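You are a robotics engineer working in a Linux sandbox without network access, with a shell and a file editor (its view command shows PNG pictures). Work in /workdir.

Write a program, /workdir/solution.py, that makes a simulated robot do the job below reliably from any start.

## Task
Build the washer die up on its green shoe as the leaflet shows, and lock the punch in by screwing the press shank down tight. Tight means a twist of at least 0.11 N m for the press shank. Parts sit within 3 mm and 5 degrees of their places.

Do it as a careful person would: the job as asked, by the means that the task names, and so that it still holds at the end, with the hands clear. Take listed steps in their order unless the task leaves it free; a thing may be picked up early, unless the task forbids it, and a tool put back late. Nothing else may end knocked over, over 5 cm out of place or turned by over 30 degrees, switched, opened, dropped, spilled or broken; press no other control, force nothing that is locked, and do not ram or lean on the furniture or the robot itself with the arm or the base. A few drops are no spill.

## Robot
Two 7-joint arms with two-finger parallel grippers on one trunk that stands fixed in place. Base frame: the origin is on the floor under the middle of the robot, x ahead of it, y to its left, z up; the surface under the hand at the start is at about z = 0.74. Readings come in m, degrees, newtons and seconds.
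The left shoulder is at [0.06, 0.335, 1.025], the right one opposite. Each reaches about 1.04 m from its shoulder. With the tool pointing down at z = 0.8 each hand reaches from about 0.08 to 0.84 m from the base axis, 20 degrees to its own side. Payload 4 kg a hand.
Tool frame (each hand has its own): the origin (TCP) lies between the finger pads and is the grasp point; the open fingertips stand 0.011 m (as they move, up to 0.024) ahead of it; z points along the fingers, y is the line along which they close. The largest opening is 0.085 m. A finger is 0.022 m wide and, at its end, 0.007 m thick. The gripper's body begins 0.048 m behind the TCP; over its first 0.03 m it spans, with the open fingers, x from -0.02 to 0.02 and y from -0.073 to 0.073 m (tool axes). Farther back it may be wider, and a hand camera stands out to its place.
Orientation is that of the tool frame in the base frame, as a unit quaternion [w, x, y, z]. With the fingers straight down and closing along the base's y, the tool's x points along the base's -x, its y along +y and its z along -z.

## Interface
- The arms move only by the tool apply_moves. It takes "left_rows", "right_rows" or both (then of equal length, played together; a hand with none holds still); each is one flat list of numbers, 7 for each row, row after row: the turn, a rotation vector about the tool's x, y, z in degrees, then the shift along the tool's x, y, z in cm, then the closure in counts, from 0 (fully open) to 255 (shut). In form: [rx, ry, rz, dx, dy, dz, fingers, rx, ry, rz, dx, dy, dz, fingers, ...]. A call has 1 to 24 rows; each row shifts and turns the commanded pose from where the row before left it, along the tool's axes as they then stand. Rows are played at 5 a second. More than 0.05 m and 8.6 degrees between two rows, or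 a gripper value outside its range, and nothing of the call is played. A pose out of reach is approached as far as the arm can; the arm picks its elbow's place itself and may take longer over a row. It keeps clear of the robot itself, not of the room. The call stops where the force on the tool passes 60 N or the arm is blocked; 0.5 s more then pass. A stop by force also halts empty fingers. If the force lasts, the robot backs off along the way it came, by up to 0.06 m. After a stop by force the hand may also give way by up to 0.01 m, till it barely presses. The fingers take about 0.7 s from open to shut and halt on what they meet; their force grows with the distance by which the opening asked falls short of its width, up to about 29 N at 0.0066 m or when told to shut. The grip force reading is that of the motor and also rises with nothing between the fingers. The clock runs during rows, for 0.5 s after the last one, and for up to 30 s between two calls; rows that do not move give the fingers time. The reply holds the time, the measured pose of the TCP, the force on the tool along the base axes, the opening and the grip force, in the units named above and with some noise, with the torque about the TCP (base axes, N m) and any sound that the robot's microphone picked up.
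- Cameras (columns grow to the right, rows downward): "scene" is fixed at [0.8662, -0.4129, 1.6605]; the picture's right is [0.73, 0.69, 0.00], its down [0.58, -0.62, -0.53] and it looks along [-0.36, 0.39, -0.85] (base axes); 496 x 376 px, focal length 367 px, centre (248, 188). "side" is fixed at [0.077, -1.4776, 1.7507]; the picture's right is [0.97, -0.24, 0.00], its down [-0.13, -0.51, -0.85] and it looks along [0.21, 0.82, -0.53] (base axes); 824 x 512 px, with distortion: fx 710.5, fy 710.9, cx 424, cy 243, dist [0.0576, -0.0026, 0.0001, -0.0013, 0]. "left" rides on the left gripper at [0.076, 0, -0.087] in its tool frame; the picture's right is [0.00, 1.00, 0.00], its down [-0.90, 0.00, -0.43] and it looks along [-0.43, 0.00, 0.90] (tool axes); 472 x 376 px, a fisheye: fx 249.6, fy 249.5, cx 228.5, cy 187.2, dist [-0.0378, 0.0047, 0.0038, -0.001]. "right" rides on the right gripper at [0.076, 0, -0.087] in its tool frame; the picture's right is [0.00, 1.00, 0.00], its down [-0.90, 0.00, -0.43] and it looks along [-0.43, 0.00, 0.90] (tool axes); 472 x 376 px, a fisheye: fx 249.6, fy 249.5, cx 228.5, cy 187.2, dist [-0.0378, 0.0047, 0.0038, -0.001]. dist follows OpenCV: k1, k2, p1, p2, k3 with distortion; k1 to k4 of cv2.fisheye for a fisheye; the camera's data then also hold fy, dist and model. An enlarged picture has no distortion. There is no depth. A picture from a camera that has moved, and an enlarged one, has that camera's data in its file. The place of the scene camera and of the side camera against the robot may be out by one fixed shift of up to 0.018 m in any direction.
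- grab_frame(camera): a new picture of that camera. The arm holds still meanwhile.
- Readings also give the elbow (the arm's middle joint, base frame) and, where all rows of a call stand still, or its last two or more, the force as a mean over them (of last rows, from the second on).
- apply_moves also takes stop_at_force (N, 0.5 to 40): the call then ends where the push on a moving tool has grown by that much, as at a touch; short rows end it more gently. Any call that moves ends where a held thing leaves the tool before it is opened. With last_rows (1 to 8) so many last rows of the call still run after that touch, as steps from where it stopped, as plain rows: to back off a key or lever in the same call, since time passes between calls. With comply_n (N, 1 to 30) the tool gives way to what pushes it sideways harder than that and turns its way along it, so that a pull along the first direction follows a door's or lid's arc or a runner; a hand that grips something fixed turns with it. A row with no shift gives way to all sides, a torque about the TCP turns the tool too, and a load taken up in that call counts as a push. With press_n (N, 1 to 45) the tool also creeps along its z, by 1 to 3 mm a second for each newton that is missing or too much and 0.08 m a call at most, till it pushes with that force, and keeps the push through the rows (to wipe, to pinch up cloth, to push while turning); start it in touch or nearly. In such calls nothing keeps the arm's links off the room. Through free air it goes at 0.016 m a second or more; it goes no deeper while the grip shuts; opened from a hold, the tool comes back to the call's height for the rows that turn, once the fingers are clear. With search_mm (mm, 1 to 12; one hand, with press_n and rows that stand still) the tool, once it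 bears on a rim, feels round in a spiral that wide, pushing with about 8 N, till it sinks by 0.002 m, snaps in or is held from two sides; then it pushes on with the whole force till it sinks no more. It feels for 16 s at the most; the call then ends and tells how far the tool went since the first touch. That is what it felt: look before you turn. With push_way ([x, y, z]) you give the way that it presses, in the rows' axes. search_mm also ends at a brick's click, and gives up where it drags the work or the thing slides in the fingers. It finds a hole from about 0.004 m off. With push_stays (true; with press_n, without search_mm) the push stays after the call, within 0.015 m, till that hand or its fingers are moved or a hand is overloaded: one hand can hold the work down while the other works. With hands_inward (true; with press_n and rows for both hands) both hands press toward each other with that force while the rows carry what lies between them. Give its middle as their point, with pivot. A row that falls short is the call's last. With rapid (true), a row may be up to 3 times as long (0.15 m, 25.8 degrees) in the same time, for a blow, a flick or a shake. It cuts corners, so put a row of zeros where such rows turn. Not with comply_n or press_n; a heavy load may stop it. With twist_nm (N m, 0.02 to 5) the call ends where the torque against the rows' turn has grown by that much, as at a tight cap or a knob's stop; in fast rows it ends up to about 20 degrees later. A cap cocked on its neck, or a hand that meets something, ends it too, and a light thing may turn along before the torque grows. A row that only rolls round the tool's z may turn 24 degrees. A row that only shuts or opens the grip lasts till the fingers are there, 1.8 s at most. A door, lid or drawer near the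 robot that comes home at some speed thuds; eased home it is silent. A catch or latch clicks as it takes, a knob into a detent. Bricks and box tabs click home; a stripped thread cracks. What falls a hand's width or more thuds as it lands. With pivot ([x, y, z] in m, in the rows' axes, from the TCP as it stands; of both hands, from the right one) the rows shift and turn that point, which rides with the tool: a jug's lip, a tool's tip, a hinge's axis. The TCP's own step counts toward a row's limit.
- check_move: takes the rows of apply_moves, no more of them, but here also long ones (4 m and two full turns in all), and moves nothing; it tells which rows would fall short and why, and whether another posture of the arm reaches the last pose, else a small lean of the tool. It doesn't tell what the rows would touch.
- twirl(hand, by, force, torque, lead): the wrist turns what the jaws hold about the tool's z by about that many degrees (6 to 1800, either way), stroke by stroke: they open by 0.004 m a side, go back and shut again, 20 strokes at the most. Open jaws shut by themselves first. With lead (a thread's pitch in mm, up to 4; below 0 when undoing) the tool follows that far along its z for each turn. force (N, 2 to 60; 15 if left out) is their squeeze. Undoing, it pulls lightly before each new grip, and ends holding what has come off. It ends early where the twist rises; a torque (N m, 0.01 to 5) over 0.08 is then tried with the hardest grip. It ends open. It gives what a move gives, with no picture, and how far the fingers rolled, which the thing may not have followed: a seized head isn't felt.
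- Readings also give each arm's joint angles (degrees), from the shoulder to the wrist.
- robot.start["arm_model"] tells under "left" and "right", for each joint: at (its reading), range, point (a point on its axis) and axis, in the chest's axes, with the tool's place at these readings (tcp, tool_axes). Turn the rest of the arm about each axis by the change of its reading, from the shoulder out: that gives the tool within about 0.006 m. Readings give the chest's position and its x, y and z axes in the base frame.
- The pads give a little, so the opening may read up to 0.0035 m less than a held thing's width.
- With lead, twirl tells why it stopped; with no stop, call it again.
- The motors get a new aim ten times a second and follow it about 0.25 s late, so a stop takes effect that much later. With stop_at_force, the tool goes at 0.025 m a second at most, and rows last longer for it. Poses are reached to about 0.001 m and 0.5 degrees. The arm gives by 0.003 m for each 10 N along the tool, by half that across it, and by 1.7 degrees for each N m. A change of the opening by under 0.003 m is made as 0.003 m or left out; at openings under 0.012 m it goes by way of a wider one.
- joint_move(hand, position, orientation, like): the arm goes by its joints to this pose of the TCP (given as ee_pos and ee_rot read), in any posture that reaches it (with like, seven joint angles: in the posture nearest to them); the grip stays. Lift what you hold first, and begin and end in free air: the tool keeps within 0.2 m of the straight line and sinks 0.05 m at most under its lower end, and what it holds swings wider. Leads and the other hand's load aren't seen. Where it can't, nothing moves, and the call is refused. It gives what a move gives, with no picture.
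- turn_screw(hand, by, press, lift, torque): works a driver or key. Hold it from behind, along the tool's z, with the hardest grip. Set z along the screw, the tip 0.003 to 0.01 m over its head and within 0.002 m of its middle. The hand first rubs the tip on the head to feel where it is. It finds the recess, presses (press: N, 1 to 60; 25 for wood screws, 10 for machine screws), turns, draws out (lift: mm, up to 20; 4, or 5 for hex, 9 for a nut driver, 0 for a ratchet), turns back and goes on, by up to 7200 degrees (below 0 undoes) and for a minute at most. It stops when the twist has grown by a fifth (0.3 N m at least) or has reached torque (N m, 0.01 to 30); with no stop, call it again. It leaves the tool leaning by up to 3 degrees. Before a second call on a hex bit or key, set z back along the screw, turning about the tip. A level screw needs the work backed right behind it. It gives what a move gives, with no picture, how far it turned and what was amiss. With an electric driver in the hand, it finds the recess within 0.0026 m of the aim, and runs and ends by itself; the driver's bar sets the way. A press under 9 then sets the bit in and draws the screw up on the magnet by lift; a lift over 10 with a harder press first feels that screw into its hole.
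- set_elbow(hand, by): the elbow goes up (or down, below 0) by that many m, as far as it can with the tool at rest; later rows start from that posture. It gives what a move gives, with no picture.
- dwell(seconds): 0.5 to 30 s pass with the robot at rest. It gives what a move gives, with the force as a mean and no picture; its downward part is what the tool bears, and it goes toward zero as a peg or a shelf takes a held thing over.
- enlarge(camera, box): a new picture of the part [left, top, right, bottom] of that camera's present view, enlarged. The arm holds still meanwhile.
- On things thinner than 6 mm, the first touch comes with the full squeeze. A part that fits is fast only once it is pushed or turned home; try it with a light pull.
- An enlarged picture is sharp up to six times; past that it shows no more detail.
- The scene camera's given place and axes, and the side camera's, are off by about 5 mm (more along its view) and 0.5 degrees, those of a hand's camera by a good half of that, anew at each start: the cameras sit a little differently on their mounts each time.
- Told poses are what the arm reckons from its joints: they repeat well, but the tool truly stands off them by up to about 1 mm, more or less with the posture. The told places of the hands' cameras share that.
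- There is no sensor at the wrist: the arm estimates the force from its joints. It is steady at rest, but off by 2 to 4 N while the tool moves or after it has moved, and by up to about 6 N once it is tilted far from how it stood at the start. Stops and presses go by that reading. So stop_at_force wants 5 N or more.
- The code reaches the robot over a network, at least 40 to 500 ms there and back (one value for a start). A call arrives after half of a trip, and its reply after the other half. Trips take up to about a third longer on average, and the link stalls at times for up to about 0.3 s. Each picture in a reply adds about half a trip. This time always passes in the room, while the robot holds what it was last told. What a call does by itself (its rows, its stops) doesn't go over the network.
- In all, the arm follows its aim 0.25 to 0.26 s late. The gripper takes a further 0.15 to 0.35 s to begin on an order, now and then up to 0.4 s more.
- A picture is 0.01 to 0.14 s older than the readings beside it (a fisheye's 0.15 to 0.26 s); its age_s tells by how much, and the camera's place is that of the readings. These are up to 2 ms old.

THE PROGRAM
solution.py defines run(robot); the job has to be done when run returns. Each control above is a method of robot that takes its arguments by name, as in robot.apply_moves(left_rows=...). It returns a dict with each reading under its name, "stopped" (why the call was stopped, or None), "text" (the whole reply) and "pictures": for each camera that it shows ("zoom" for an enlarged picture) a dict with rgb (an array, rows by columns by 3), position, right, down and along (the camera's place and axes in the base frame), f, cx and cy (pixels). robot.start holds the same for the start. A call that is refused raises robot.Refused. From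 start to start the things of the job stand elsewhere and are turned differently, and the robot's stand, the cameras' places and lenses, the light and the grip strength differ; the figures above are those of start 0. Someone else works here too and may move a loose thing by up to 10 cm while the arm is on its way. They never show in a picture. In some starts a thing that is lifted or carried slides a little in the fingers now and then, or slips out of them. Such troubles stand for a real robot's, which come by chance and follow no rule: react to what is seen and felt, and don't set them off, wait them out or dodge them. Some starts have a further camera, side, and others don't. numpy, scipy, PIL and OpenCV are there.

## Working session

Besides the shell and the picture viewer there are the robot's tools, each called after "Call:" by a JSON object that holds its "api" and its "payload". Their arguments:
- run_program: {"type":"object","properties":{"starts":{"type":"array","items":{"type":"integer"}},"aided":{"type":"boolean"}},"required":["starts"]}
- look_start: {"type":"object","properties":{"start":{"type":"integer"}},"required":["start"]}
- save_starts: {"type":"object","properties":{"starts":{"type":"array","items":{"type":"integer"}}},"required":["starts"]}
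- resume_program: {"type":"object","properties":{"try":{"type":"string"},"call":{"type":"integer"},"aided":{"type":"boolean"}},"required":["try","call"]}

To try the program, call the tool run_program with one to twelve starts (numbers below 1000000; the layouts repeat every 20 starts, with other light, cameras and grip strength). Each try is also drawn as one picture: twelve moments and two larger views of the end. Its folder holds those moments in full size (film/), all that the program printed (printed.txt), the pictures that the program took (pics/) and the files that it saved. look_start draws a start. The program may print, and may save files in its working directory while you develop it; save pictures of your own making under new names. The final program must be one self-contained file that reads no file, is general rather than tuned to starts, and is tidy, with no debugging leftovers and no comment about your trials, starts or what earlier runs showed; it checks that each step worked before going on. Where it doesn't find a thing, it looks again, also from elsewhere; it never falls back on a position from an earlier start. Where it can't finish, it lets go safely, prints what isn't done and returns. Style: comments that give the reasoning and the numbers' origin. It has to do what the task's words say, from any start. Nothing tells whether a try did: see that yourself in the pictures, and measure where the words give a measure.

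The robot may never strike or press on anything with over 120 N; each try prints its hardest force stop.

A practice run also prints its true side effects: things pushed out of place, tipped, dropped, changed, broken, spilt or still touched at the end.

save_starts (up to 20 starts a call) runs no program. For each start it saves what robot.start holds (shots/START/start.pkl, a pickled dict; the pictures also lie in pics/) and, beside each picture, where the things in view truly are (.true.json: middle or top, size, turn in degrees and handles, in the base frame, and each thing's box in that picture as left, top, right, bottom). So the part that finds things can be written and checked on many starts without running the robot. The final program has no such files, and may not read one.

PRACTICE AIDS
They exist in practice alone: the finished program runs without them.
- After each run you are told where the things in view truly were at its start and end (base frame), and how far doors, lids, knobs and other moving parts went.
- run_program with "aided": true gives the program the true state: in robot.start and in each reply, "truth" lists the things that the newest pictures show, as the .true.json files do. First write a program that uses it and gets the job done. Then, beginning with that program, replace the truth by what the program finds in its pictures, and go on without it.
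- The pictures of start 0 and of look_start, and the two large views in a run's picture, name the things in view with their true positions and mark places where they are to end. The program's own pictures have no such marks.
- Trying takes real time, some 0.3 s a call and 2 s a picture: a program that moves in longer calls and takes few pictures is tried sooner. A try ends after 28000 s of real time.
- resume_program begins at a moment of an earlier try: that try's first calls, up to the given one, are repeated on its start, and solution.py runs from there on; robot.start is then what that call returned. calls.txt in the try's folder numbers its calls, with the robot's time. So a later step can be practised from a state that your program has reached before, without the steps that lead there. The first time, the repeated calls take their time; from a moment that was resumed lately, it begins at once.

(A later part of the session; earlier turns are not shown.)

```bash
cd /workdir; cat src/c_view.py src/d_search.py
```

```text
# ---------------------------------------------------------------- pictures and pose fitting

class View:
    """An enlarged (pinhole) picture. mount is its camera's error, shared by all its pictures."""

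    def __init__(self, picture, mount, screens=()):
        self.rgb, self.mount, self.screens = picture["rgb"], mount, list(screens)
        axes = np.array([picture["right"], picture["down"], picture["along"]]).T
        self.told = pose(Rotation.from_matrix(axes).as_matrix(), 1000 * np.array(picture["position"]))
        # The centre is given in pixel-corner coordinates, arrays count from pixel middles.
        self.f, self.c = picture["f"], np.array([picture["cx"], picture["cy"]]) - 0.5
        self.smooth = cv2.GaussianBlur(self.rgb.astype(np.float32), (0, 0), 1.0)

    @property
    def T(self):
        return self.told @ nudged(np.eye(4), self.mount)

    def project(self, points):
        """Pixels and depths of points of the base frame."""
        v = apply(inverse(self.T), points)
        depth = np.maximum(v[..., 2], 1.0)
        return v[..., :2] / depth[..., None] * self.f + self.c, depth

    def on_table(self, pixels):
        """Where the rays through these pixels meet the table's plane: x and y."""
        camera = self.T
        rays = ((pixels - self.c) / self.f) @ camera[:3, :2].T + camera[:3, 2]
        return camera[:2, 3] + rays[..., :2] * (TABLE_Z - camera[2, 3]) / np.minimum(rays[..., 2:], -1e-3)

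    def inside(self, pixels, margin=2):
        return ((pixels > margin) & (pixels < np.array(self.rgb.shape[1::-1]) - 1 - margin)).all(-1)

    def sample(self, pixels):
        at = np.asarray(pixels, np.float32)
        grid = at.reshape(at.shape[0], -1, 2)
        return cv2.remap(self.smooth, grid, None, cv2.INTER_LINEAR,
                         borderMode=cv2.BORDER_REPLICATE).reshape(*at.shape[:-1], 3)

    def shows(self, points, others=()):
        """Which points are in the picture and not behind the fingers or other things."""
        good = self.inside(self.project(points)[0])
        eye = self.T[:3, 3]
        for thing, margin in [(t, 1.0) for t in self.screens] + [(t, -0.7) for t in others]:
            good &= ~thing.hides(eye, points, margin)
        return good

    def outline(self, shape, T, others=()):
        points, tangents = shape.outline(apply(inverse(T), self.T[:3, 3]))
        points, tangents = apply(T, points), tangents @ T[:3, :3].T
        good = self.shows(points, others)
        return points[good], tangents[good]

    def find_edges(self, points, tangents, reach):
        """Looks across each outline point, reach mm either way, for the nearest clear edge.

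        Gives the pixel normals, the offsets along them in pixels, the clarity (0 to 1) and the depths.
        """
        at, depth = self.project(points)
        along = unit(self.project(points + 0.1 * tangents)[0] - at)
        normal = along[:, ::-1] * [1, -1]
        span = max(1.6, reach * self.f / depth.mean())
        steps = np.arange(-np.ceil(span) - 2, np.ceil(span) + 3)
        line = at[:, None] + steps[:, None] * normal[:, None]
        left, mid, right = (self.sample(line + s * along[:, None]) for s in (-1.5, 0, 1.5))
        mean = (left + mid + right) / 3
        across = ((mean[:, 2:] - mean[:, :-2]) ** 2).mean(2) / 4
        askew = ((right - left)[:, 1:-1] ** 2).mean(2) / 9
        slope = np.sqrt(np.maximum(across - 2 * askew, 0))
        before, here, after = slope[:, :-2], slope[:, 1:-1], slope[:, 2:]
        # Grain and the table's mottle make slopes of up to about 2 levels a pixel.
        clarity = here ** 2 / (here ** 2 + 2.5 ** 2) * ((here >= before) & (here > after))
        best = np.argmax(clarity * np.exp(-(steps[2:-2] / span) ** 2), 1)
        k = np.arange(len(at)), best
        bend = np.minimum(before[k] - 2 * here[k] + after[k], -1e-6)
        offset = steps[2:-2][best] + np.clip((before[k] - after[k]) / (2 * bend), -0.5, 0.5)
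        return normal, offset, clarity[k], depth


def agreement(shape, T, views, others=()):
    """The share of the shape's outline that the pictures bear out, to 0.5 mm or 1.2 pixels."""
    marks = [np.zeros(30)]      # so that a glimpse of a few points proves nothing
    for view in views:
        points, tangents = view.outline(shape, T, others)
        if len(points) > 5:
            _, offset, clarity, depth = view.find_edges(points, tangents, 0.7)
            marks.append(clarity * np.exp(-(offset / np.maximum(1.2, 0.5 * view.f / depth)) ** 2))
    return np.concatenate(marks).mean()


def fit(shape, T, views, sigma, others=(), reaches=(3, 2, 1.4, 1, 0.7, 0.5), axes=np.eye(3), mount_sigma=None):
    """Moves the pose T till the shape's outline lies on the pictures' edges.

    sigma says how far T may be out: mm along and degrees about the three axes. With
    mount_sigma the camera's error is solved for as well (all views of one camera then).
    """
    to_middle = pose(p=shape.middle)
    T, moved = T @ to_middle, np.zeros(6)
    spread = np.r_[sigma, (1e-6,) * 6 if mount_sigma is None else mount_sigma] * np.tile([1, 1, 1] + [np.pi / 180] * 3, 2)
    frame = block_diag(axes, axes, np.eye(6))
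    for reach in np.repeat(reaches, 2):
        H = frame @ np.diag(spread ** -2.0) @ frame.T
        g = -H @ np.r_[moved, np.zeros(6) if mount_sigma is None else views[0].mount]
        for view in views:
            points, tangents = view.outline(shape, T @ inverse(to_middle), others)
            if len(points) < 6:
                continue
            normal, offset, clarity, depth = view.find_edges(points, tangents, reach)
            camera = view.T
            v = apply(inverse(camera), points)
            # How far an edge moves along its normal, in mm at its depth, as its point moves.
            in_camera = np.c_[normal, -(normal * v[:, :2]).sum(1) / depth]
            in_base = in_camera @ camera[:3, :3].T
            J = np.c_[in_base, np.cross(points - T[:3, 3], in_base), -in_camera, -np.cross(v, in_camera)]
            pixel = depth / view.f
            error = offset * pixel
            # Neighbouring points err alike, so each counts for little: 0.3 mm and a pixel.
            weight = clarity / (1 + (error / np.maximum(0.5 * reach, 0.6 * pixel)) ** 2) ** 2 / (0.3 ** 2 + pixel ** 2)
            H += J.T @ (J * weight[:, None])
            g += J.T @ (weight * error)
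        step = np.linalg.solve(H, g)
        T, moved = nudged(T, step[:6]), moved + step[:6]
        if mount_sigma is not None:
            views[0].mount += step[6:]
    T = T @ inverse(to_middle)
    return Thing(shape, T, agreement(shape, T, views, others))


# ---------------------------------------------------------------- finding things

REACHABLE = (150, 900, -650, 650)       # x0, x1, y0, y1 of what the two hands can reach
FLAT = [5, 5, 1, 0.01, 0.01, 4]         # how far a first match of something lying flat may be out


def colour_mask(rgb, colour):
    """Where a picture may show that colour. The limits are wide, as the cameras' casts differ."""
    r, g, b = np.moveaxis(rgb + 4, -1, 0)
    if colour == "red":
        return (r > 1.55 * g) & (r > 1.3 * b) & (b > 0.72 * g)
    if colour == "green":
        return (g > 1.04 * r) & (g > 0.92 * b)
    if colour == "blue":
        return (b > 1.3 * r) & (b > 1.12 * g)
    if colour == "wood":
        return (r > 1.04 * g) & (g > 1.07 * b) & (r < 1.55 * g)
    if colour == "black":
        return ((g < 125) & (b > 0.92 * r) & (g < 1.2 * r)) | (g < 40)
    return ~(colour_mask(rgb, "red") | colour_mask(rgb, "blue") & (r < 0.6 * b))


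def colour_share(thing, views):
    points = apply(thing.T, thing.shape.swatch)
    seen = [view.sample(view.project(points)[0])[view.shows(points)] for view in views]
    seen = np.vstack(seen)
    return colour_mask(seen, thing.shape.colour).mean() if len(seen) else 0.0


class EdgeMap:
    """A picture's sharp edges, blurred to about grain mm, less those that known things account for."""

    def __init__(self, view, grain, colour, known, table):
        self.view, self.T = view, view.T
        self.scale = min(1.0, 1.5 * (self.T[2, 3] - TABLE_Z) / view.f / grain)
        small = cv2.resize(view.rgb, None, fx=self.scale, fy=self.scale, interpolation=cv2.INTER_AREA)
        small = small.astype(np.float32)
        slopes = []
        for blur in (0.7, 2.2):
            soft = cv2.GaussianBlur(small, (0, 0), blur)
            slopes.append((cv2.Sobel(soft, -1, 1, 0) + 1j * cv2.Sobel(soft, -1, 0, 1)) / 8)
        fine, coarse = ((np.abs(s) ** 2).mean(2) for s in slopes)
        # Shadows and glare are as steep at the coarse scale as at the fine one; things' edges are not.
        strength = np.maximum(fine - 1.3 * coarse, 0) / (fine + 3.5 ** 2)
        # Squaring doubles the angle, so that an edge counts the same whichever side is the brighter.
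        way = (slopes[0] ** 2).mean(2) / (fine + 1e-6) * strength
        rows, columns = (np.indices(fine.shape) + 0.5) / self.scale - 0.5
        spots = view.on_table(np.dstack([columns, rows]))
        free = ((spots > table[::2]) & (spots < table[1::2])).all(-1).astype(np.uint8)
        for thing in known + view.screens:
            self.blank(free, thing, known)
        field = cv2.GaussianBlur(np.dstack([way.real, way.imag]).astype(np.float32) * free[..., None], (0, 0), 0.9)
        self.field = np.dstack([1.8 * field, free.astype(np.float32)])
        gate = colour_mask(cv2.GaussianBlur(small, (0, 0), 0.7), colour)
        if colour in ("steel", "black"):
            # These have no colour of their own to go by, so an edge has to be within 8 mm as well.
            near = 2 * int(12 / grain) + 1
            gate &= cv2.dilate((np.linalg.norm(field, axis=2) > 0.2).astype(np.uint8), np.ones((near, near))) > 0
        self.gate = np.dstack([gate & (free > 0), np.ones_like(free)]).astype(np.float32)

    def blank(self, free, thing, known):
        shape = thing.shape
        solids = [lattice(*box) for box in shape.boxes[:1 if shape is LEAFLET else None]] or [shape.points]
        if shape in FLAT_TOPPED:        # something may lie on these, so only their own edges go
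            points, _ = self.view.outline(shape, thing.T, [k for k in known if k is not thing])
            for pixel in self.pixels(points, np.zeros((1, 3)))[0] if len(points) else ():
                cv2.circle(free, np.round(pixel).astype(int), 2, 0, -1)
            solids = solids[2:] if shape is SHOE else []
        for corners in solids:
            pixels = self.pixels(apply(thing.T, corners), np.zeros((1, 3)))[0]
            hull = cv2.convexHull(np.clip(pixels, -9999, 9999).round().astype(np.int32))
            cv2.fillConvexPoly(free, hull, 0)
            cv2.polylines(free, [hull], True, 0, 3)

    def pixels(self, points, shifts):
        """Where the points fall in this map, for each of the shifts."""
        v = (shifts @ self.T[:3, :3]).astype(np.float32).T[:, :, None] \
            + apply(inverse(self.T), points).astype(np.float32).T[:, None]
        zoom = np.float32(self.view.f * self.scale) / np.maximum(v[2], 1)
        c = ((self.view.c + 0.5) * self.scale - 0.5).astype(np.float32)
        return np.dstack([v[0] * zoom + c[0], v[1] * zoom + c[1]])

    def colour_votes(self, points, shifts):
        return cv2.remap(self.gate, self.pixels(points, shifts), None, cv2.INTER_NEAREST).sum(1)

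    def edge_votes(self, shape, T, shifts):
        """For each shift of the pose T: how much of the outline has an edge, and how much is in view."""
        points, tangents = shape.outline(apply(inverse(T), self.T[:3, 3]))
        pick = np.linspace(0, len(points) - 1, 80).astype(int)
        points, tangents = apply(T, points[pick]), tangents[pick] @ T[:3, :3].T
        along = unit(self.view.project(points + 0.1 * tangents)[0] - self.view.project(points)[0])
        wanted = -(along @ [1, 1j]) ** 2
        found = cv2.remap(self.field, self.pixels(points, shifts), None, cv2.INTER_LINEAR)
        return np.c_[found[..., 0] @ wanted.real + found[..., 1] @ wanted.imag, found[..., 2].sum(1)] / 80


def resting(shape, tilts, spacing, floors=(0,)):
    """Poses at x = y = 0 with the lowest point on each floor, some spacing mm apart at the shape's ends."""
    round_, rests = not len(shape.boxes), []
    for tilt in tilts:
        lever = shape.radius * (abs(np.sin(np.radians(tilt))) if round_ else 1)
        span = 180 if shape in (SHOE, STRIPPER, PLATE) or (shape in REVERSIBLE and tilt == 90) else 360
        for yaw in np.linspace(0, span, max(1, int(np.radians(span) * lever / spacing)), endpoint=False):
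            R = turn(EZ, yaw) @ turn(EY, tilt)
            middle = R @ shape.middle
            rests += [pose(R, [-middle[0], -middle[1], TABLE_Z + floor - (shape.points @ R[2]).min()])
                      for floor in floors]
    return rests


def ground(things, places):
    """How far over the table the flat tops of things stand at these places."""
    heights = np.zeros(len(places))
    for thing in things:
        if thing.axis[2] > 0.99:
            at = apply(inverse(thing.T), places)[:, :2]
            for box in thing.shape.boxes:
                over = ((at > box[:2, 0]) & (at < box[:2, 1])).all(1)
                heights = np.maximum(heights, over * (thing.T[2, 3] + box[2, 1] - TABLE_Z))
    return heights


def search(shape, rests, area, views, grain, known=(), supports=(), table=REACHABLE, keep=5, apart=15):
    """The best matches of a shape, in any of the poses rests, within area (x0, x1, y0, y1).

    Over supports the poses are raised to their tops. The matches' outlines lie apart mm apart at least.
    """
    maps = [EdgeMap(view, grain, shape.colour, list(known), table) for view in views]
    height = np.mean([apply(T, shape.swatch)[:, 2].mean() for T in rests])
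    # The outline is worked out once a tile, as it changes little within one.
    xs, ys = (np.arange(lo, hi + 1e-6, grain) for lo, hi in (area[:2], area[2:]))
    hits = []
    for tile_x, tile_y in itertools.product(*(np.array_split(v, -(-len(v) // 32)) for v in (xs, ys))):
        centre = np.array([tile_x.mean(), tile_y.mean(), 0])
        places = lattice(tile_x, tile_y, [0])
        shifts = places - centre + np.outer(ground(supports, places + TABLE_Z * EZ), EZ)
        glance = lattice(*[np.linspace(-1, 1, 3) * 0.6 * shape.radius] * 2, [height]) + centre
        votes = np.array([m.colour_votes(glance, shifts[::3]).sum(0) for m in maps])
        near = [maps[k] for k in np.argsort(-votes[:, 1])[:3] if votes[k, 1] > 0]
        if votes[:, 0].sum() < 3:
            continue
        for rest in rests:
            T = shifted(rest, centre)
            right, seen = sum(m.colour_votes(apply(T, shape.swatch), shifts) for m in near).T
            likely = shifts[(right >= 0.55 * seen) & (seen >= 0.5 * len(shape.swatch))]
            if len(likely):
                edges, in_view = sum(m.edge_votes(shape, T, likely) for m in near).T
                marks = edges / (in_view + 0.4)         # a glimpse counts for less than a full view
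                for _ in range(2):                      # two alike may share a tile
                    k = marks.argmax()
                    hits.append(Thing(shape, shifted(T, likely[k]), marks[k]))
                    marks[np.linalg.norm(likely - likely[k], axis=1) < 20] = -1
    best = []
    for hit in sorted(hits, key=lambda h: -h.score):
        if len(best) < keep and hit.score > 0 and all(hit.differs(other) > apart for other in best):
            best.append(hit)
    return best


def table_area(shoe, views, known):
    """The table as x0, x1, y0, y1: in front and at the sides it ends at the first long straight edge."""
    maps = [EdgeMap(view, 3, "steel", known, np.add(REACHABLE, (-20, 20, -20, 20))) for view in views]
    area, distances = list(REACHABLE), np.arange(160, 700, 2)
    for k, way in ((0, -EX), (2, -EY), (3, EY)):
        line = Shape("edge", lines=[(-200 * np.cross(way, EZ), 200 * np.cross(way, EZ))])
        edges, in_view = sum(m.edge_votes(line, pose(p=shoe.T[:3, 3]), np.outer(distances, way)) for m in maps).T
        share = edges / (in_view + 0.4)
        for distance in distances[share > max(0.18, 0.6 * share.max())][:1]:
            area[k] = (shoe.T[:3, 3] + (distance - 4) * way)[k // 2]
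    return tuple(area)


def around(point, reach):
    return point[0] - reach, point[0] + reach, point[1] - reach, point[1] + reach


def overview_matches(shape, views, known, table):
    """Where on the table a thing may be, best first, going by pictures from high up."""
    supports = [thing for thing in known if thing.shape in FLAT_TOPPED]
    if shape in LYING:
        # Pillars and the punch may stand in a holder's socket, which is 30 mm deep.
        rests = resting(shape, [0], 5, (0, -30) if shape in (PILLAR, PUNCH) else (0,))
        rests += resting(shape, [LYING[shape]] + [180] * (shape not in REVERSIBLE) + [40] * (shape is RING), 5)
        hits = search(shape, rests, table, views, 3, known, supports, table, keep=12, apart=10)
        fits = [fit(shape, hit.T, views, [4, 4, 3, 8, 8, 8], known, (2.5, 2, 1.5)) for hit in hits]
        # The search passes over the edges of known things and the fit is the finer, so both have a say.
        for hit, thing in zip(hits, fits):
            thing.score = np.sqrt(thing.score * hit.score)
    else:
        grain = np.clip(shape.radius / 21, 3, 6)
        rests = resting(shape, [0], 1.6 * grain, (0, 23) if shape in (PLATE, STRIPPER) else (0,))
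        if shape is LEAFLET:
            rests = [pose(turn(EZ, yaw) @ turn(EX, -LEAFLET_LEAN), TABLE_Z * EZ) for yaw in range(-136, -43, 2)]
        hits = search(shape, rests, table, views, grain, known, keep=6, apart=8)
        fits = [fit(shape, hit.T, views, FLAT, known, (6, 4, 3, 4, 3, 2)) for hit in hits]
    matches = []
    for thing in sorted(fits, key=lambda t: -t.score):
        if all(np.linalg.norm((thing.centre - other.centre)[:2]) > 20 for other in matches):
            matches.append(thing)
    return matches


def close_match(guesses, views, known):
    """The pose that close pictures bear out best: a guess, or any tilt on any of the tops near the first."""
    guess, shape = guesses[0], guesses[0].shape
    supports = [thing for thing in known if thing.shape in FLAT_TOPPED]
    tops = np.unique(np.round(ground(supports, guess.centre + lattice(*[(-30, 0, 30)] * 2, [0]))))
    tilts = [0, 12, -12, 24, -24]
    if shape in LYING:
        tilts = [0, 20, 40, 62, LYING[shape]] + [120, 150, 180] * (shape not in REVERSIBLE)
    rests = resting(shape, tilts, 4, {0, *tops})
    hits = search(shape, rests, around(guess.centre, 25), views, 2.5, known, keep=8, apart=5)
    fits = [fit(shape, start.T, views, [4, 4, 4, 8, 8, 8], known) for start in guesses + hits]
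    return max(fits, key=lambda thing: thing.score)


def calibrate(shoe, views):
    """Works out a hand camera's mount error from its pictures of the shoe; gives the shoe as it sees it."""
    mount = views[0].mount
    mount[:] = 0
    # Each picture alone puts the shoe somewhere; a shift of the camera has to account for the differences.
    rests = [pose(turn(EZ, by) @ shoe.T[:3, :3], TABLE_Z * EZ) for by in (-2, -1, 0, 1, 2)]
    rows, seen = [], []
    for view in views:
        for hit in search(SHOE, rests, around(shoe.centre, 20), [view], 2, keep=1):
            ray = hit.centre - view.T[:3, 3]
            rows.append(np.c_[np.eye(2), -(np.eye(3) - np.outer(ray, EZ) / ray[2])[:2] @ view.T[:3, :3]])
            seen.append(hit.T[:2, 3] - shoe.T[:2, 3])
    # One of the pictures may have misled, so each is left out in turn.
    firsts = [np.zeros(5)]
    for k in range(len(rows)):
        A = np.vstack(rows[:k] + rows[k + 1:] + [np.c_[np.zeros((3, 2)), 0.2 * np.eye(3)]])
        firsts.append(np.linalg.lstsq(A, np.concatenate(seen[:k] + seen[k + 1:] + [np.zeros(3)]), rcond=None)[0])
    results = []
    for first in firsts:
        mount[:] = *first[2:], 0, 0, 0
        start = pose(shoe.T[:3, :3], [*(shoe.T[:2, 3] + first[:2]), TABLE_Z])
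        # The told mount is good to about 3 mm and 0.3 degrees, the told height of the hand to under 1 mm.
        found = fit(SHOE, start, views, [10, 10, 0.7, 0.01, 0.01, 5], reaches=(4, 3, 2, 1.4, 1, 0.7, 0.5),
                    mount_sigma=[2, 2, 3.5, 0.3, 0.3, 0.3])
        results.append((found, mount.copy()))
    found, mount[:] = max(results, key=lambda result: result[0].score)
    return found


def match_in_hand(held, tool, view, known):
    """Where a part sits in the fingers now. The pads let it slide along them and turn between them, no more."""
    axes, pinch = tool[:3, :3], pose(p=15 * EZ)
    best, best_mark = held, -np.inf
    for x, z, by in itertools.product((0, -4, 4), (0, -4, 4, 8, 12), (0, -10, 10)):
        start = tool @ pinch @ pose(turn(EY, by), (x, 0, z)) @ inverse(pinch) @ held.T
        found = fit(held.shape, start, [view], [1, 0.2, 2, 0.3, 3, 0.3], known, (2, 1.4, 1, 0.7), axes)
        found = Thing(held.shape, inverse(tool) @ found.T, found.score)
        mark = found.score - 0.006 * np.linalg.norm(found.points() - held.points(), axis=1).max()
        if mark > best_mark:
            best, best_mark = found, mark
    return best


def still_there(thing, views, known):
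    found = fit(thing.shape, thing.T, views, [1.5, 1.5, 0.5, 1, 1, 1], known, (2, 1.5))
    return found.score > 0.25 and found.differs(thing) < 5 + thing.shape.step
```

```bash
cd /workdir; cat src/e_arm.py src/f_plan.py
```

```text
# ---------------------------------------------------------------- the arms

DOWN = np.diag([-1.0, 1.0, -1.0])       # fingers down, hand camera on the robot's side
UPPER_ARM, FOREARM, HAND = 420.8, 314.4, 309.5      # from arm_model: shoulder, elbow, wrist, TCP
OPEN = 85.0

# Boxes round the hand in the tool's axes, measured in pictures: palm, barrel, plug, camera, its module, wrist.
PALM = (-20, 20, -73, 73, -95, -48)
HAND_BODY = Shape("hand", step=20, boxes=[PALM, (-38, 38, -43, 43, -260, -95), (-54, -31, -15, 15, -120, -82),
                                          (37, 97, -14, 14, -125, -83), (33, 76, -46, 46, -167, -137),
                                          (-48, 48, -55, 55, -360, -260)])


def fingertip(gap):
    """How far the fingertips stand ahead of the TCP: the fingers swing on links of 57 mm."""
    return 24.2 - 57.15 + np.sqrt(57.15 ** 2 - (gap / 2 - 5.2) ** 2)


@functools.lru_cache(None)
def fingers(gap):
    """Both fingers (pad, back, knuckle, outer link) at a gap, and the palm."""
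    g, t = gap / 2, fingertip(gap)
    one = [(-11, 11, g, g + 7.5, t - 38, t), (-9, 9, g + 7, g + 13, t - 38, t - 6),
           (-19.5, 19.5, g, g + 20, t - 52, t - 37), (-14, 14, g + 14, g + 32, t - 60, t - 38)]
    return Shape("fingers", step=20, boxes=one + [(*b[:2], -b[3], -b[2], *b[4:]) for b in one] + [PALM])


def facing(yaw=0.0, pitch=0.0):
    """Fingers down, then pitched about the closing line (above 0 raises the camera), then yawed."""
    return turn(EZ, yaw) @ DOWN @ turn(EY, pitch)


def yaw_and_lean(R):
    """Splits a tool's orientation into a yaw and a lean (a rotation vector) from fingers down."""
    upright = swing(R[:, 2], -EZ) @ R
    return yaw_of(upright @ DOWN), Rotation.from_matrix(upright.T @ R).as_rotvec()


def ramp(value, easy, limit):
    """A cost that is nil up to easy, grows to 4 at limit and is infinite past it."""
    t = np.maximum((value - easy) / (limit - easy), 0)
    return np.where(t > 1, np.inf, 4 * t ** 2)


class Arm:
    """One arm with its gripper and its camera. Both arms share one dict of readings."""

    def __init__(self, robot, side, readings):
        self.robot, self.side, self.readings = robot, side, readings
        self.sign = 1 if side == "left" else -1
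        self.shoulder = 1000 * np.add(readings["chest position"], readings["arm_model"][side]["point"][1])
        self.easy_joints = self.joints
        self.home = pose(facing(30 * self.sign), [380, 430 * self.sign, 1070])
        self.closure = 0
        self.mount = np.zeros(6)
        self.lens = readings["pictures"][side]
        self.camera = inverse(self.T) @ View(self.lens, self.mount).told
        self.aim = self.T       # the commanded pose, from which rows count
        self.shoe = None        # where the shoe stands by this arm's own reckoning
        self.held = None        # the part in the fingers, with its pose in the tool's frame
        self.grasp = None       # how it was taken
        self.barred = []        # poses that proved to be out of reach or blocked

    def call(self, control, **arguments):
        reply = getattr(self.robot, control)(**arguments)
        self.readings.update(reply)
        return reply

    @property
    def T(self):
        w, x, y, z = self.readings[self.side + "_ee_rot"]
        position = 1000 * np.array(self.readings[self.side + "_ee_pos"])
        return pose(Rotation.from_quat([x, y, z, w]).as_matrix(), position)

    @property
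    def gap(self):
        return 1000 * self.readings[self.side + "_finger_gap"]

    @property
    def joints(self):
        return np.array(self.readings[self.side + "_joint angles"])

    def posture(self, T):
        """For a pose or a stack of them, roughly: the wrist's distance from the shoulder, its bend and its roll."""
        wrist = T[..., :3, 3] - HAND * T[..., :3, 2] - self.shoulder
        far = np.linalg.norm(wrist, axis=-1, keepdims=True)
        along, way = (far ** 2 + UPPER_ARM ** 2 - FOREARM ** 2) / (2 * far), wrist / far
        up = unit(EZ + [0, 0.8 * self.sign, 0])     # the arm holds its elbow up and outward
        out = np.sqrt(np.maximum(UPPER_ARM ** 2 - along ** 2, 0))
        elbow = along * way + out * unit(up - (way @ up)[..., None] * way)
        forearm = np.einsum("...i,...ij->...j", unit(wrist - elbow), T[..., :3, :3])
        return far[..., 0], angle(forearm, EZ), np.degrees(np.arctan2(-forearm[..., 1], forearm[..., 0]))

    def strain(self, T):
        """How awkward each of a stack of poses is; infinite where the arm is unlikely to get there.

        The arm is 735 mm to the wrist, which bends by 117 and rolls by 175 degrees, and flips when straight.
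        """
        far, bend, roll = self.posture(T)
        cost = ramp(far, 640, 724) + ramp(far, 340, 260) + ramp(bend, 60, 25) + ramp(bend, 95, 114)
        cost += ramp(np.abs(roll), 110, 168) + ramp(angle(T[:, :3, 2], -EZ), 0, 82)
        for bar in self.barred:
            close = np.linalg.norm(T[:, :3, 3] - bar[:3, 3], axis=1) < 12
            cost[close & (np.linalg.norm(T[:, :3, :3] - bar[:3, :3], axis=(1, 2)) < 0.4)] = np.inf
        return cost

    def route(self, stations, stride=40.0, sweep=8.0):
        """Poses from the present one through the stations, at most stride mm and sweep degrees apart.

        The hand yaws the long way round where the short one would pass the wrist's end stop.
        """
        poses, roll = [self.aim], self.sign * self.joints[6]
        for B in stations:
            A = poses[-1]
            (yaw_a, lean_a), (yaw_b, lean_b) = yaw_and_lean(A[:3, :3]), yaw_and_lean(B[:3, :3])

            def at(t, by):
                lean = Rotation.from_rotvec(lean_a + t * (lean_b - lean_a)).as_matrix()
                return pose(facing(yaw_a + t * by) @ lean, A[:3, 3] + t * (B[:3, 3] - A[:3, 3]))

            by = (yaw_b - yaw_a + 180) % 360 - 180
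            rolls = self.posture(np.array([at(t, by) for t in np.linspace(0, 1, 7)]))[2]
            rolls = np.unwrap(np.r_[roll, rolls], period=360)
            roll = rolls[-1]
            if abs(roll) > 185 and abs(roll - rolls[1]) > 5:
                by, roll = by + 360 * np.sign(roll), roll - 360 * np.sign(roll)
            degrees = np.hypot(by, np.degrees(np.linalg.norm(lean_b - lean_a)))
            far = np.linalg.norm(B[:3, 3] - A[:3, 3])
            n = int(np.ceil(max(far / stride, degrees / sweep) - 0.01))
            poses += [at((k + 1) / n, by) for k in range(n)]
        return poses

    def rows(self, poses):
        steps = [inverse(A) @ B for A, B in zip(poses, poses[1:])]
        return [float(x) for S in steps
                for x in (*Rotation.from_matrix(S[:3, :3]).as_rotvec(degrees=True), *S[:3, 3] / 10, self.closure)]

    def play(self, poses, **options):
        """Moves through poses (the first is the present one); gives the reason if that was cut short."""
        for k in range(0, len(poses) - 1, 24):
            leg = poses[k:k + 25]
            reply = self.call("apply_moves", **{self.side + "_rows": self.rows(leg)}, **options)
            miss = inverse(leg[-1]) @ self.T
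            short = np.linalg.norm(miss[:3, 3]) > 5 or Rotation.from_matrix(miss[:3, :3]).magnitude() > np.radians(3)
            self.aim = self.T if reply["stopped"] or short or "press_n" in options else leg[-1]
            if reply["stopped"] or short:
                return reply["stopped"] or "the arm fell short"

    def go(self, *stations, stride=40.0, **options):
        return self.play(self.route(stations, stride), **options)

    def can_reach(self, *stations):
        rows = self.rows(self.route(stations, 400.0, 90.0))
        return not rows or "every row is in reach" in self.robot.check_move(**{self.side + "_rows": rows})["text"]

    def set_gap(self, gap):
        # Measured: the gap falls by 0.334 mm a count.
        self.closure = int(np.clip(round((OPEN - gap) / 0.334), 0, 255))
        self.play([self.aim] * 2)

    def enlarge(self, box):
        # The picture is up to 0.26 s older than its pose, and the arm creeps on for about as long.
        self.call("dwell", seconds=0.6)
        picture = self.robot.enlarge(camera=self.side, box=[int(x) for x in box])["pictures"]["zoom"]
        return View(picture, self.mount, [Thing(fingers(round(self.gap)), self.T)])

    def look(self, points, margin):
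        """An enlarged picture of the part of the camera's view that holds the points, and margin mm more."""
        v = apply(inverse(self.T @ self.camera), points)
        theta = np.arccos(unit(v)[:, 2])
        f, centre = self.lens["f"], [self.lens["cx"], self.lens["cy"]]
        pixels = unit(v[:, :2]) * (f * theta * (1 + self.lens["dist"][0] * theta ** 2))[:, None] + centre
        size = np.array(self.lens["rgb"].shape[1::-1])
        # A box under 100 pixels shows hardly more detail; one over 240 is too wide for a flat picture.
        half = np.clip(np.ptp(pixels, axis=0).max() / 2 + margin * f / np.linalg.norm(v, axis=1).mean(), 50, 120)
        middle = np.clip((pixels.min(0) + pixels.max(0)) / 2, half, size - half)
        return self.enlarge(np.r_[middle - half, middle + half])
# ---------------------------------------------------------------- planning

HOVER = 65.0        # a part is approached from this far back along the fingers, after a last look
# Over the table: an empty hand passes above the tallest loose thing (a pillar in its holder, 112 mm), and a
# part above the tallest small one (the punch, 69 mm), in case they are no longer where they were seen.
EMPTY_HEIGHT, LOADED_HEIGHT = 125.0, 80.0

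Grasp = collections.namedtuple("Grasp", "T width gap pitch cost fits")     # T: the tool in the part's frame
Plan = collections.namedtuple("Plan", "arm grasp pick place final")    # pick, place: the tool's poses


@functools.lru_cache(None)
def skin(shape, spacing):
    """Points on a shape's surface, spacing mm apart at most."""
    def spaced(a, b):
        return np.linspace(a, b, int(np.ceil((b - a) / spacing)) + 1)

    grids = [(lattice(*[spaced(a, b) for a, b in box]), box) for box in shape.boxes]
    points = [grid[(grid[:, :, None] == box).any((1, 2))] for grid, box in grids]
    points += [circle(max(r0, r1), z, 12) for r0, z0, r1, z1 in shape.barrels for z in spaced(z0, z1)]
    return np.vstack(points)


@functools.lru_cache(None)
def hand_points(*gaps):
    """The hand's surface with the fingers at these gaps; a fourth column adds 5 mm to all but the fingers."""
    points = np.vstack([skin(fingers(gap), 8) for gap in gaps])
    points = np.vstack([points[points[:, 2] > PALM[5]], skin(HAND_BODY, 13)])
    return np.c_[points, 5.0 * (points[:, 2] <= PALM[5])]


def clearances(cloud, poses, things, enough):
    """How near a cloud of points, at any of the poses, comes to each thing (no more than enough is told)."""
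    points = np.vstack([apply(T, cloud[:, :3]) for T in poses])
    extra = np.tile(cloud[:, 3], len(poses))
    rooms = []
    for thing in things:
        corners = apply(thing.T, skin(thing.shape, 999))
        near = np.flatnonzero(points[:, 2] < corners[:, 2].max() + enough + 5)
        for k in (0, 1):
            along = points[near, k]
            near = near[(along > corners[:, k].min() - enough - 5) & (along < corners[:, k].max() + enough + 5)]
        rooms.append((thing.distance(points[near]) - extra[near]).min(initial=enough))
    return np.array(rooms + [enough])


def height(cloud, poses):
    """How far the cloud's lowest point stands over the table, for a pose or a stack of them."""
    return (poses[..., 2, :3] @ cloud[:, :3].T - cloud[:, 3]).min(-1) + poses[..., 2, 3] - TABLE_Z


@functools.lru_cache(None)
def grasps(shape):
    """Ways to pinch a part, best first. Pitch 0 is across its width and straight from its top."""
    pinches = [(over, width, facing(0, pitch), pitch, 0) for over, width in GRIPS[shape] for pitch in range(-180, 180, 10)]
    if shape in LYING and shape.height < OPEN - 10:      # end to end, for one that lies close along something
        pinches += [(shape.height / 2, shape.height, turn(EX, 90) @ turn(EY, 90), 90, 4)]
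    found = []
    for (over, width, R, pitch, cost), depth, aside in itertools.product(pinches, (10, 7, 4), (0, -5, 5)):
        # The pinched point lies depth mm up the pads and aside mm off their middle.
        T = pose(R, over * EZ - R @ [aside, 0, fingertip(width) - depth])
        if shape.distance(apply(T, hand_points(width)[:, :3])).min() > -0.5:
            # The shank has to be on the wrist's axis to be screwed on; others may go in with the hand aslant.
            fits = over == GRIPS[shape][0][0] and not aside and abs(pitch) <= (0 if shape is SHANK else 20)
            cost += ((10 - depth) / 4) ** 2 + abs(aside) / 5
            # The fingers come up to the part 8 mm wide of it a side, or 3.5 mm where there is no room for that.
            found += [Grasp(T, width, min(width + slack, OPEN), pitch, cost + extra, fits) for slack, extra in ((16, 0), (7, 3))]
    return sorted(found, key=lambda grasp: grasp.cost)


def twins(shape, T, either_way_up=False):
    """The poses in which a part fills the same room as at T."""
    R = T[:3, :3]
    if shape in LYING:
        R = R @ turn(EZ, np.degrees(np.arctan2(R[2, 1], R[2, 0])))      # so that y is level in the first
    poses = [pose(R @ turn(EZ, spin), T[:3, 3]) for spin in np.arange(0, 360, 7.5 if shape in LYING else 180)]
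    if either_way_up and shape in REVERSIBLE:
        poses += [P @ pose(turn(EY, 180), shape.height * EZ) for P in poses]
    return np.array(poses)


def easiest(arm, grasp, poses, things, bound):
    """The cheapest of the tool poses for taking or leaving a part, with its cost; None if none is under bound.

    The hand has to get there along its fingers and also from 100 mm above.
    """
    cloud = hand_points(grasp.width, grasp.gap)
    costs = np.maximum(arm.strain(poses), arm.strain(pose(p=100 * EZ) @ poses))
    likely = np.flatnonzero(costs < bound)
    costs[likely] += ramp(height(cloud, poses[likely]), 10, 1.5)
    best = None
    for k in np.argsort(costs):
        if not costs[k] < bound:
            break
        T = poses[k]
        way = [T, shifted(T, -25 * T[:3, 2]), shifted(T, -HOVER * T[:3, 2]), shifted(T, 50 * EZ)]
        cost = costs[k] + ramp(clearances(cloud, way, things, 10), 10, 1.2).sum()
        if cost < bound:
            bound, best = cost, (T, cost)
    return best


def best_plan(arms, part, goals, things, final):
    """The cheapest way for one of the arms to take a part to one of the poses goals, or None."""
    starts, bound, best = twins(part.shape, part.T, True), 30, None
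    for arm, grasp in itertools.product(arms, grasps(part.shape)):
        if final and not grasp.fits:
            continue
        cost = grasp.cost + final * abs(grasp.pitch) / 3
        floor = arm.strain(goals @ grasp.T).min()
        pick = cost + floor < bound and easiest(arm, grasp, starts @ grasp.T, things, bound - cost - floor)
        place = pick and easiest(arm, grasp, goals @ grasp.T, things, bound - cost - pick[1])
        if place:
            bound, best = cost + pick[1] + place[1], Plan(arm, grasp, pick[0], place[0], final)
    return best


def viewpoint(arm, thing, things, earlier, turned=False):
    """A tool pose from which the camera sees a thing clearly, at an angle to the views earlier.

    With turned, the hand also stands at another yaw than in those. None if there is no such pose.
    """
    # The thing is to show above the picture's middle, where the fingers are not in the way.
    rays = [turn(EY, across) @ turn(EX, up) @ EZ * far
            for across in (-20, 0, 20) for up in (8, 24) for far in np.array([200, 260, 320]) + thing.shape.radius / 2]
    sights = apply(arm.camera, rays)
    turns = [facing(yaw, pitch) for yaw in range(0, 360, 20) for pitch in (-40, -20, 0, 15)]
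    poses = np.array([pose(R, thing.centre - R @ sight) for R in turns for sight in sights])
    eyes = (poses @ arm.camera)[:, :3, 3]
    costs = arm.strain(poses) + np.linalg.norm(eyes - thing.centre, axis=1) / 60
    costs += np.linalg.norm(poses[:, :3, 3] - arm.aim[:3, 3], axis=1) / 600 + angle(poses[:, :3, 0], arm.aim[:3, 0]) / 120
    costs += ramp(poses[:, 2, 3] - TABLE_Z, EMPTY_HEIGHT + 30, EMPTY_HEIGHT + 20)
    for view in earlier:
        costs += ramp(angle(eyes - thing.centre, view.T[:3, 3] - thing.centre), 50, 10)
        costs += turned * np.minimum(ramp(angle(poses[:, :3, 1], view.T[:3, 0]), 75, 0), 9)
    bound, best = 30, None
    for k in np.argsort(costs)[:150]:
        if not costs[k] < bound:
            break
        points = apply(thing.T, thing.shape.outline(apply(inverse(thing.T), eyes[k]))[0][::4])
        hidden = np.any([other.hides(eyes[k], points, -0.7) for other in things], 0).mean()
        cost = costs[k] + 8 * hidden
        if cost < bound and clearances(hand_points(OPEN), [poses[k]], things, 20).min() >= 20:
            bound, best = cost, poses[k]
    return best
```

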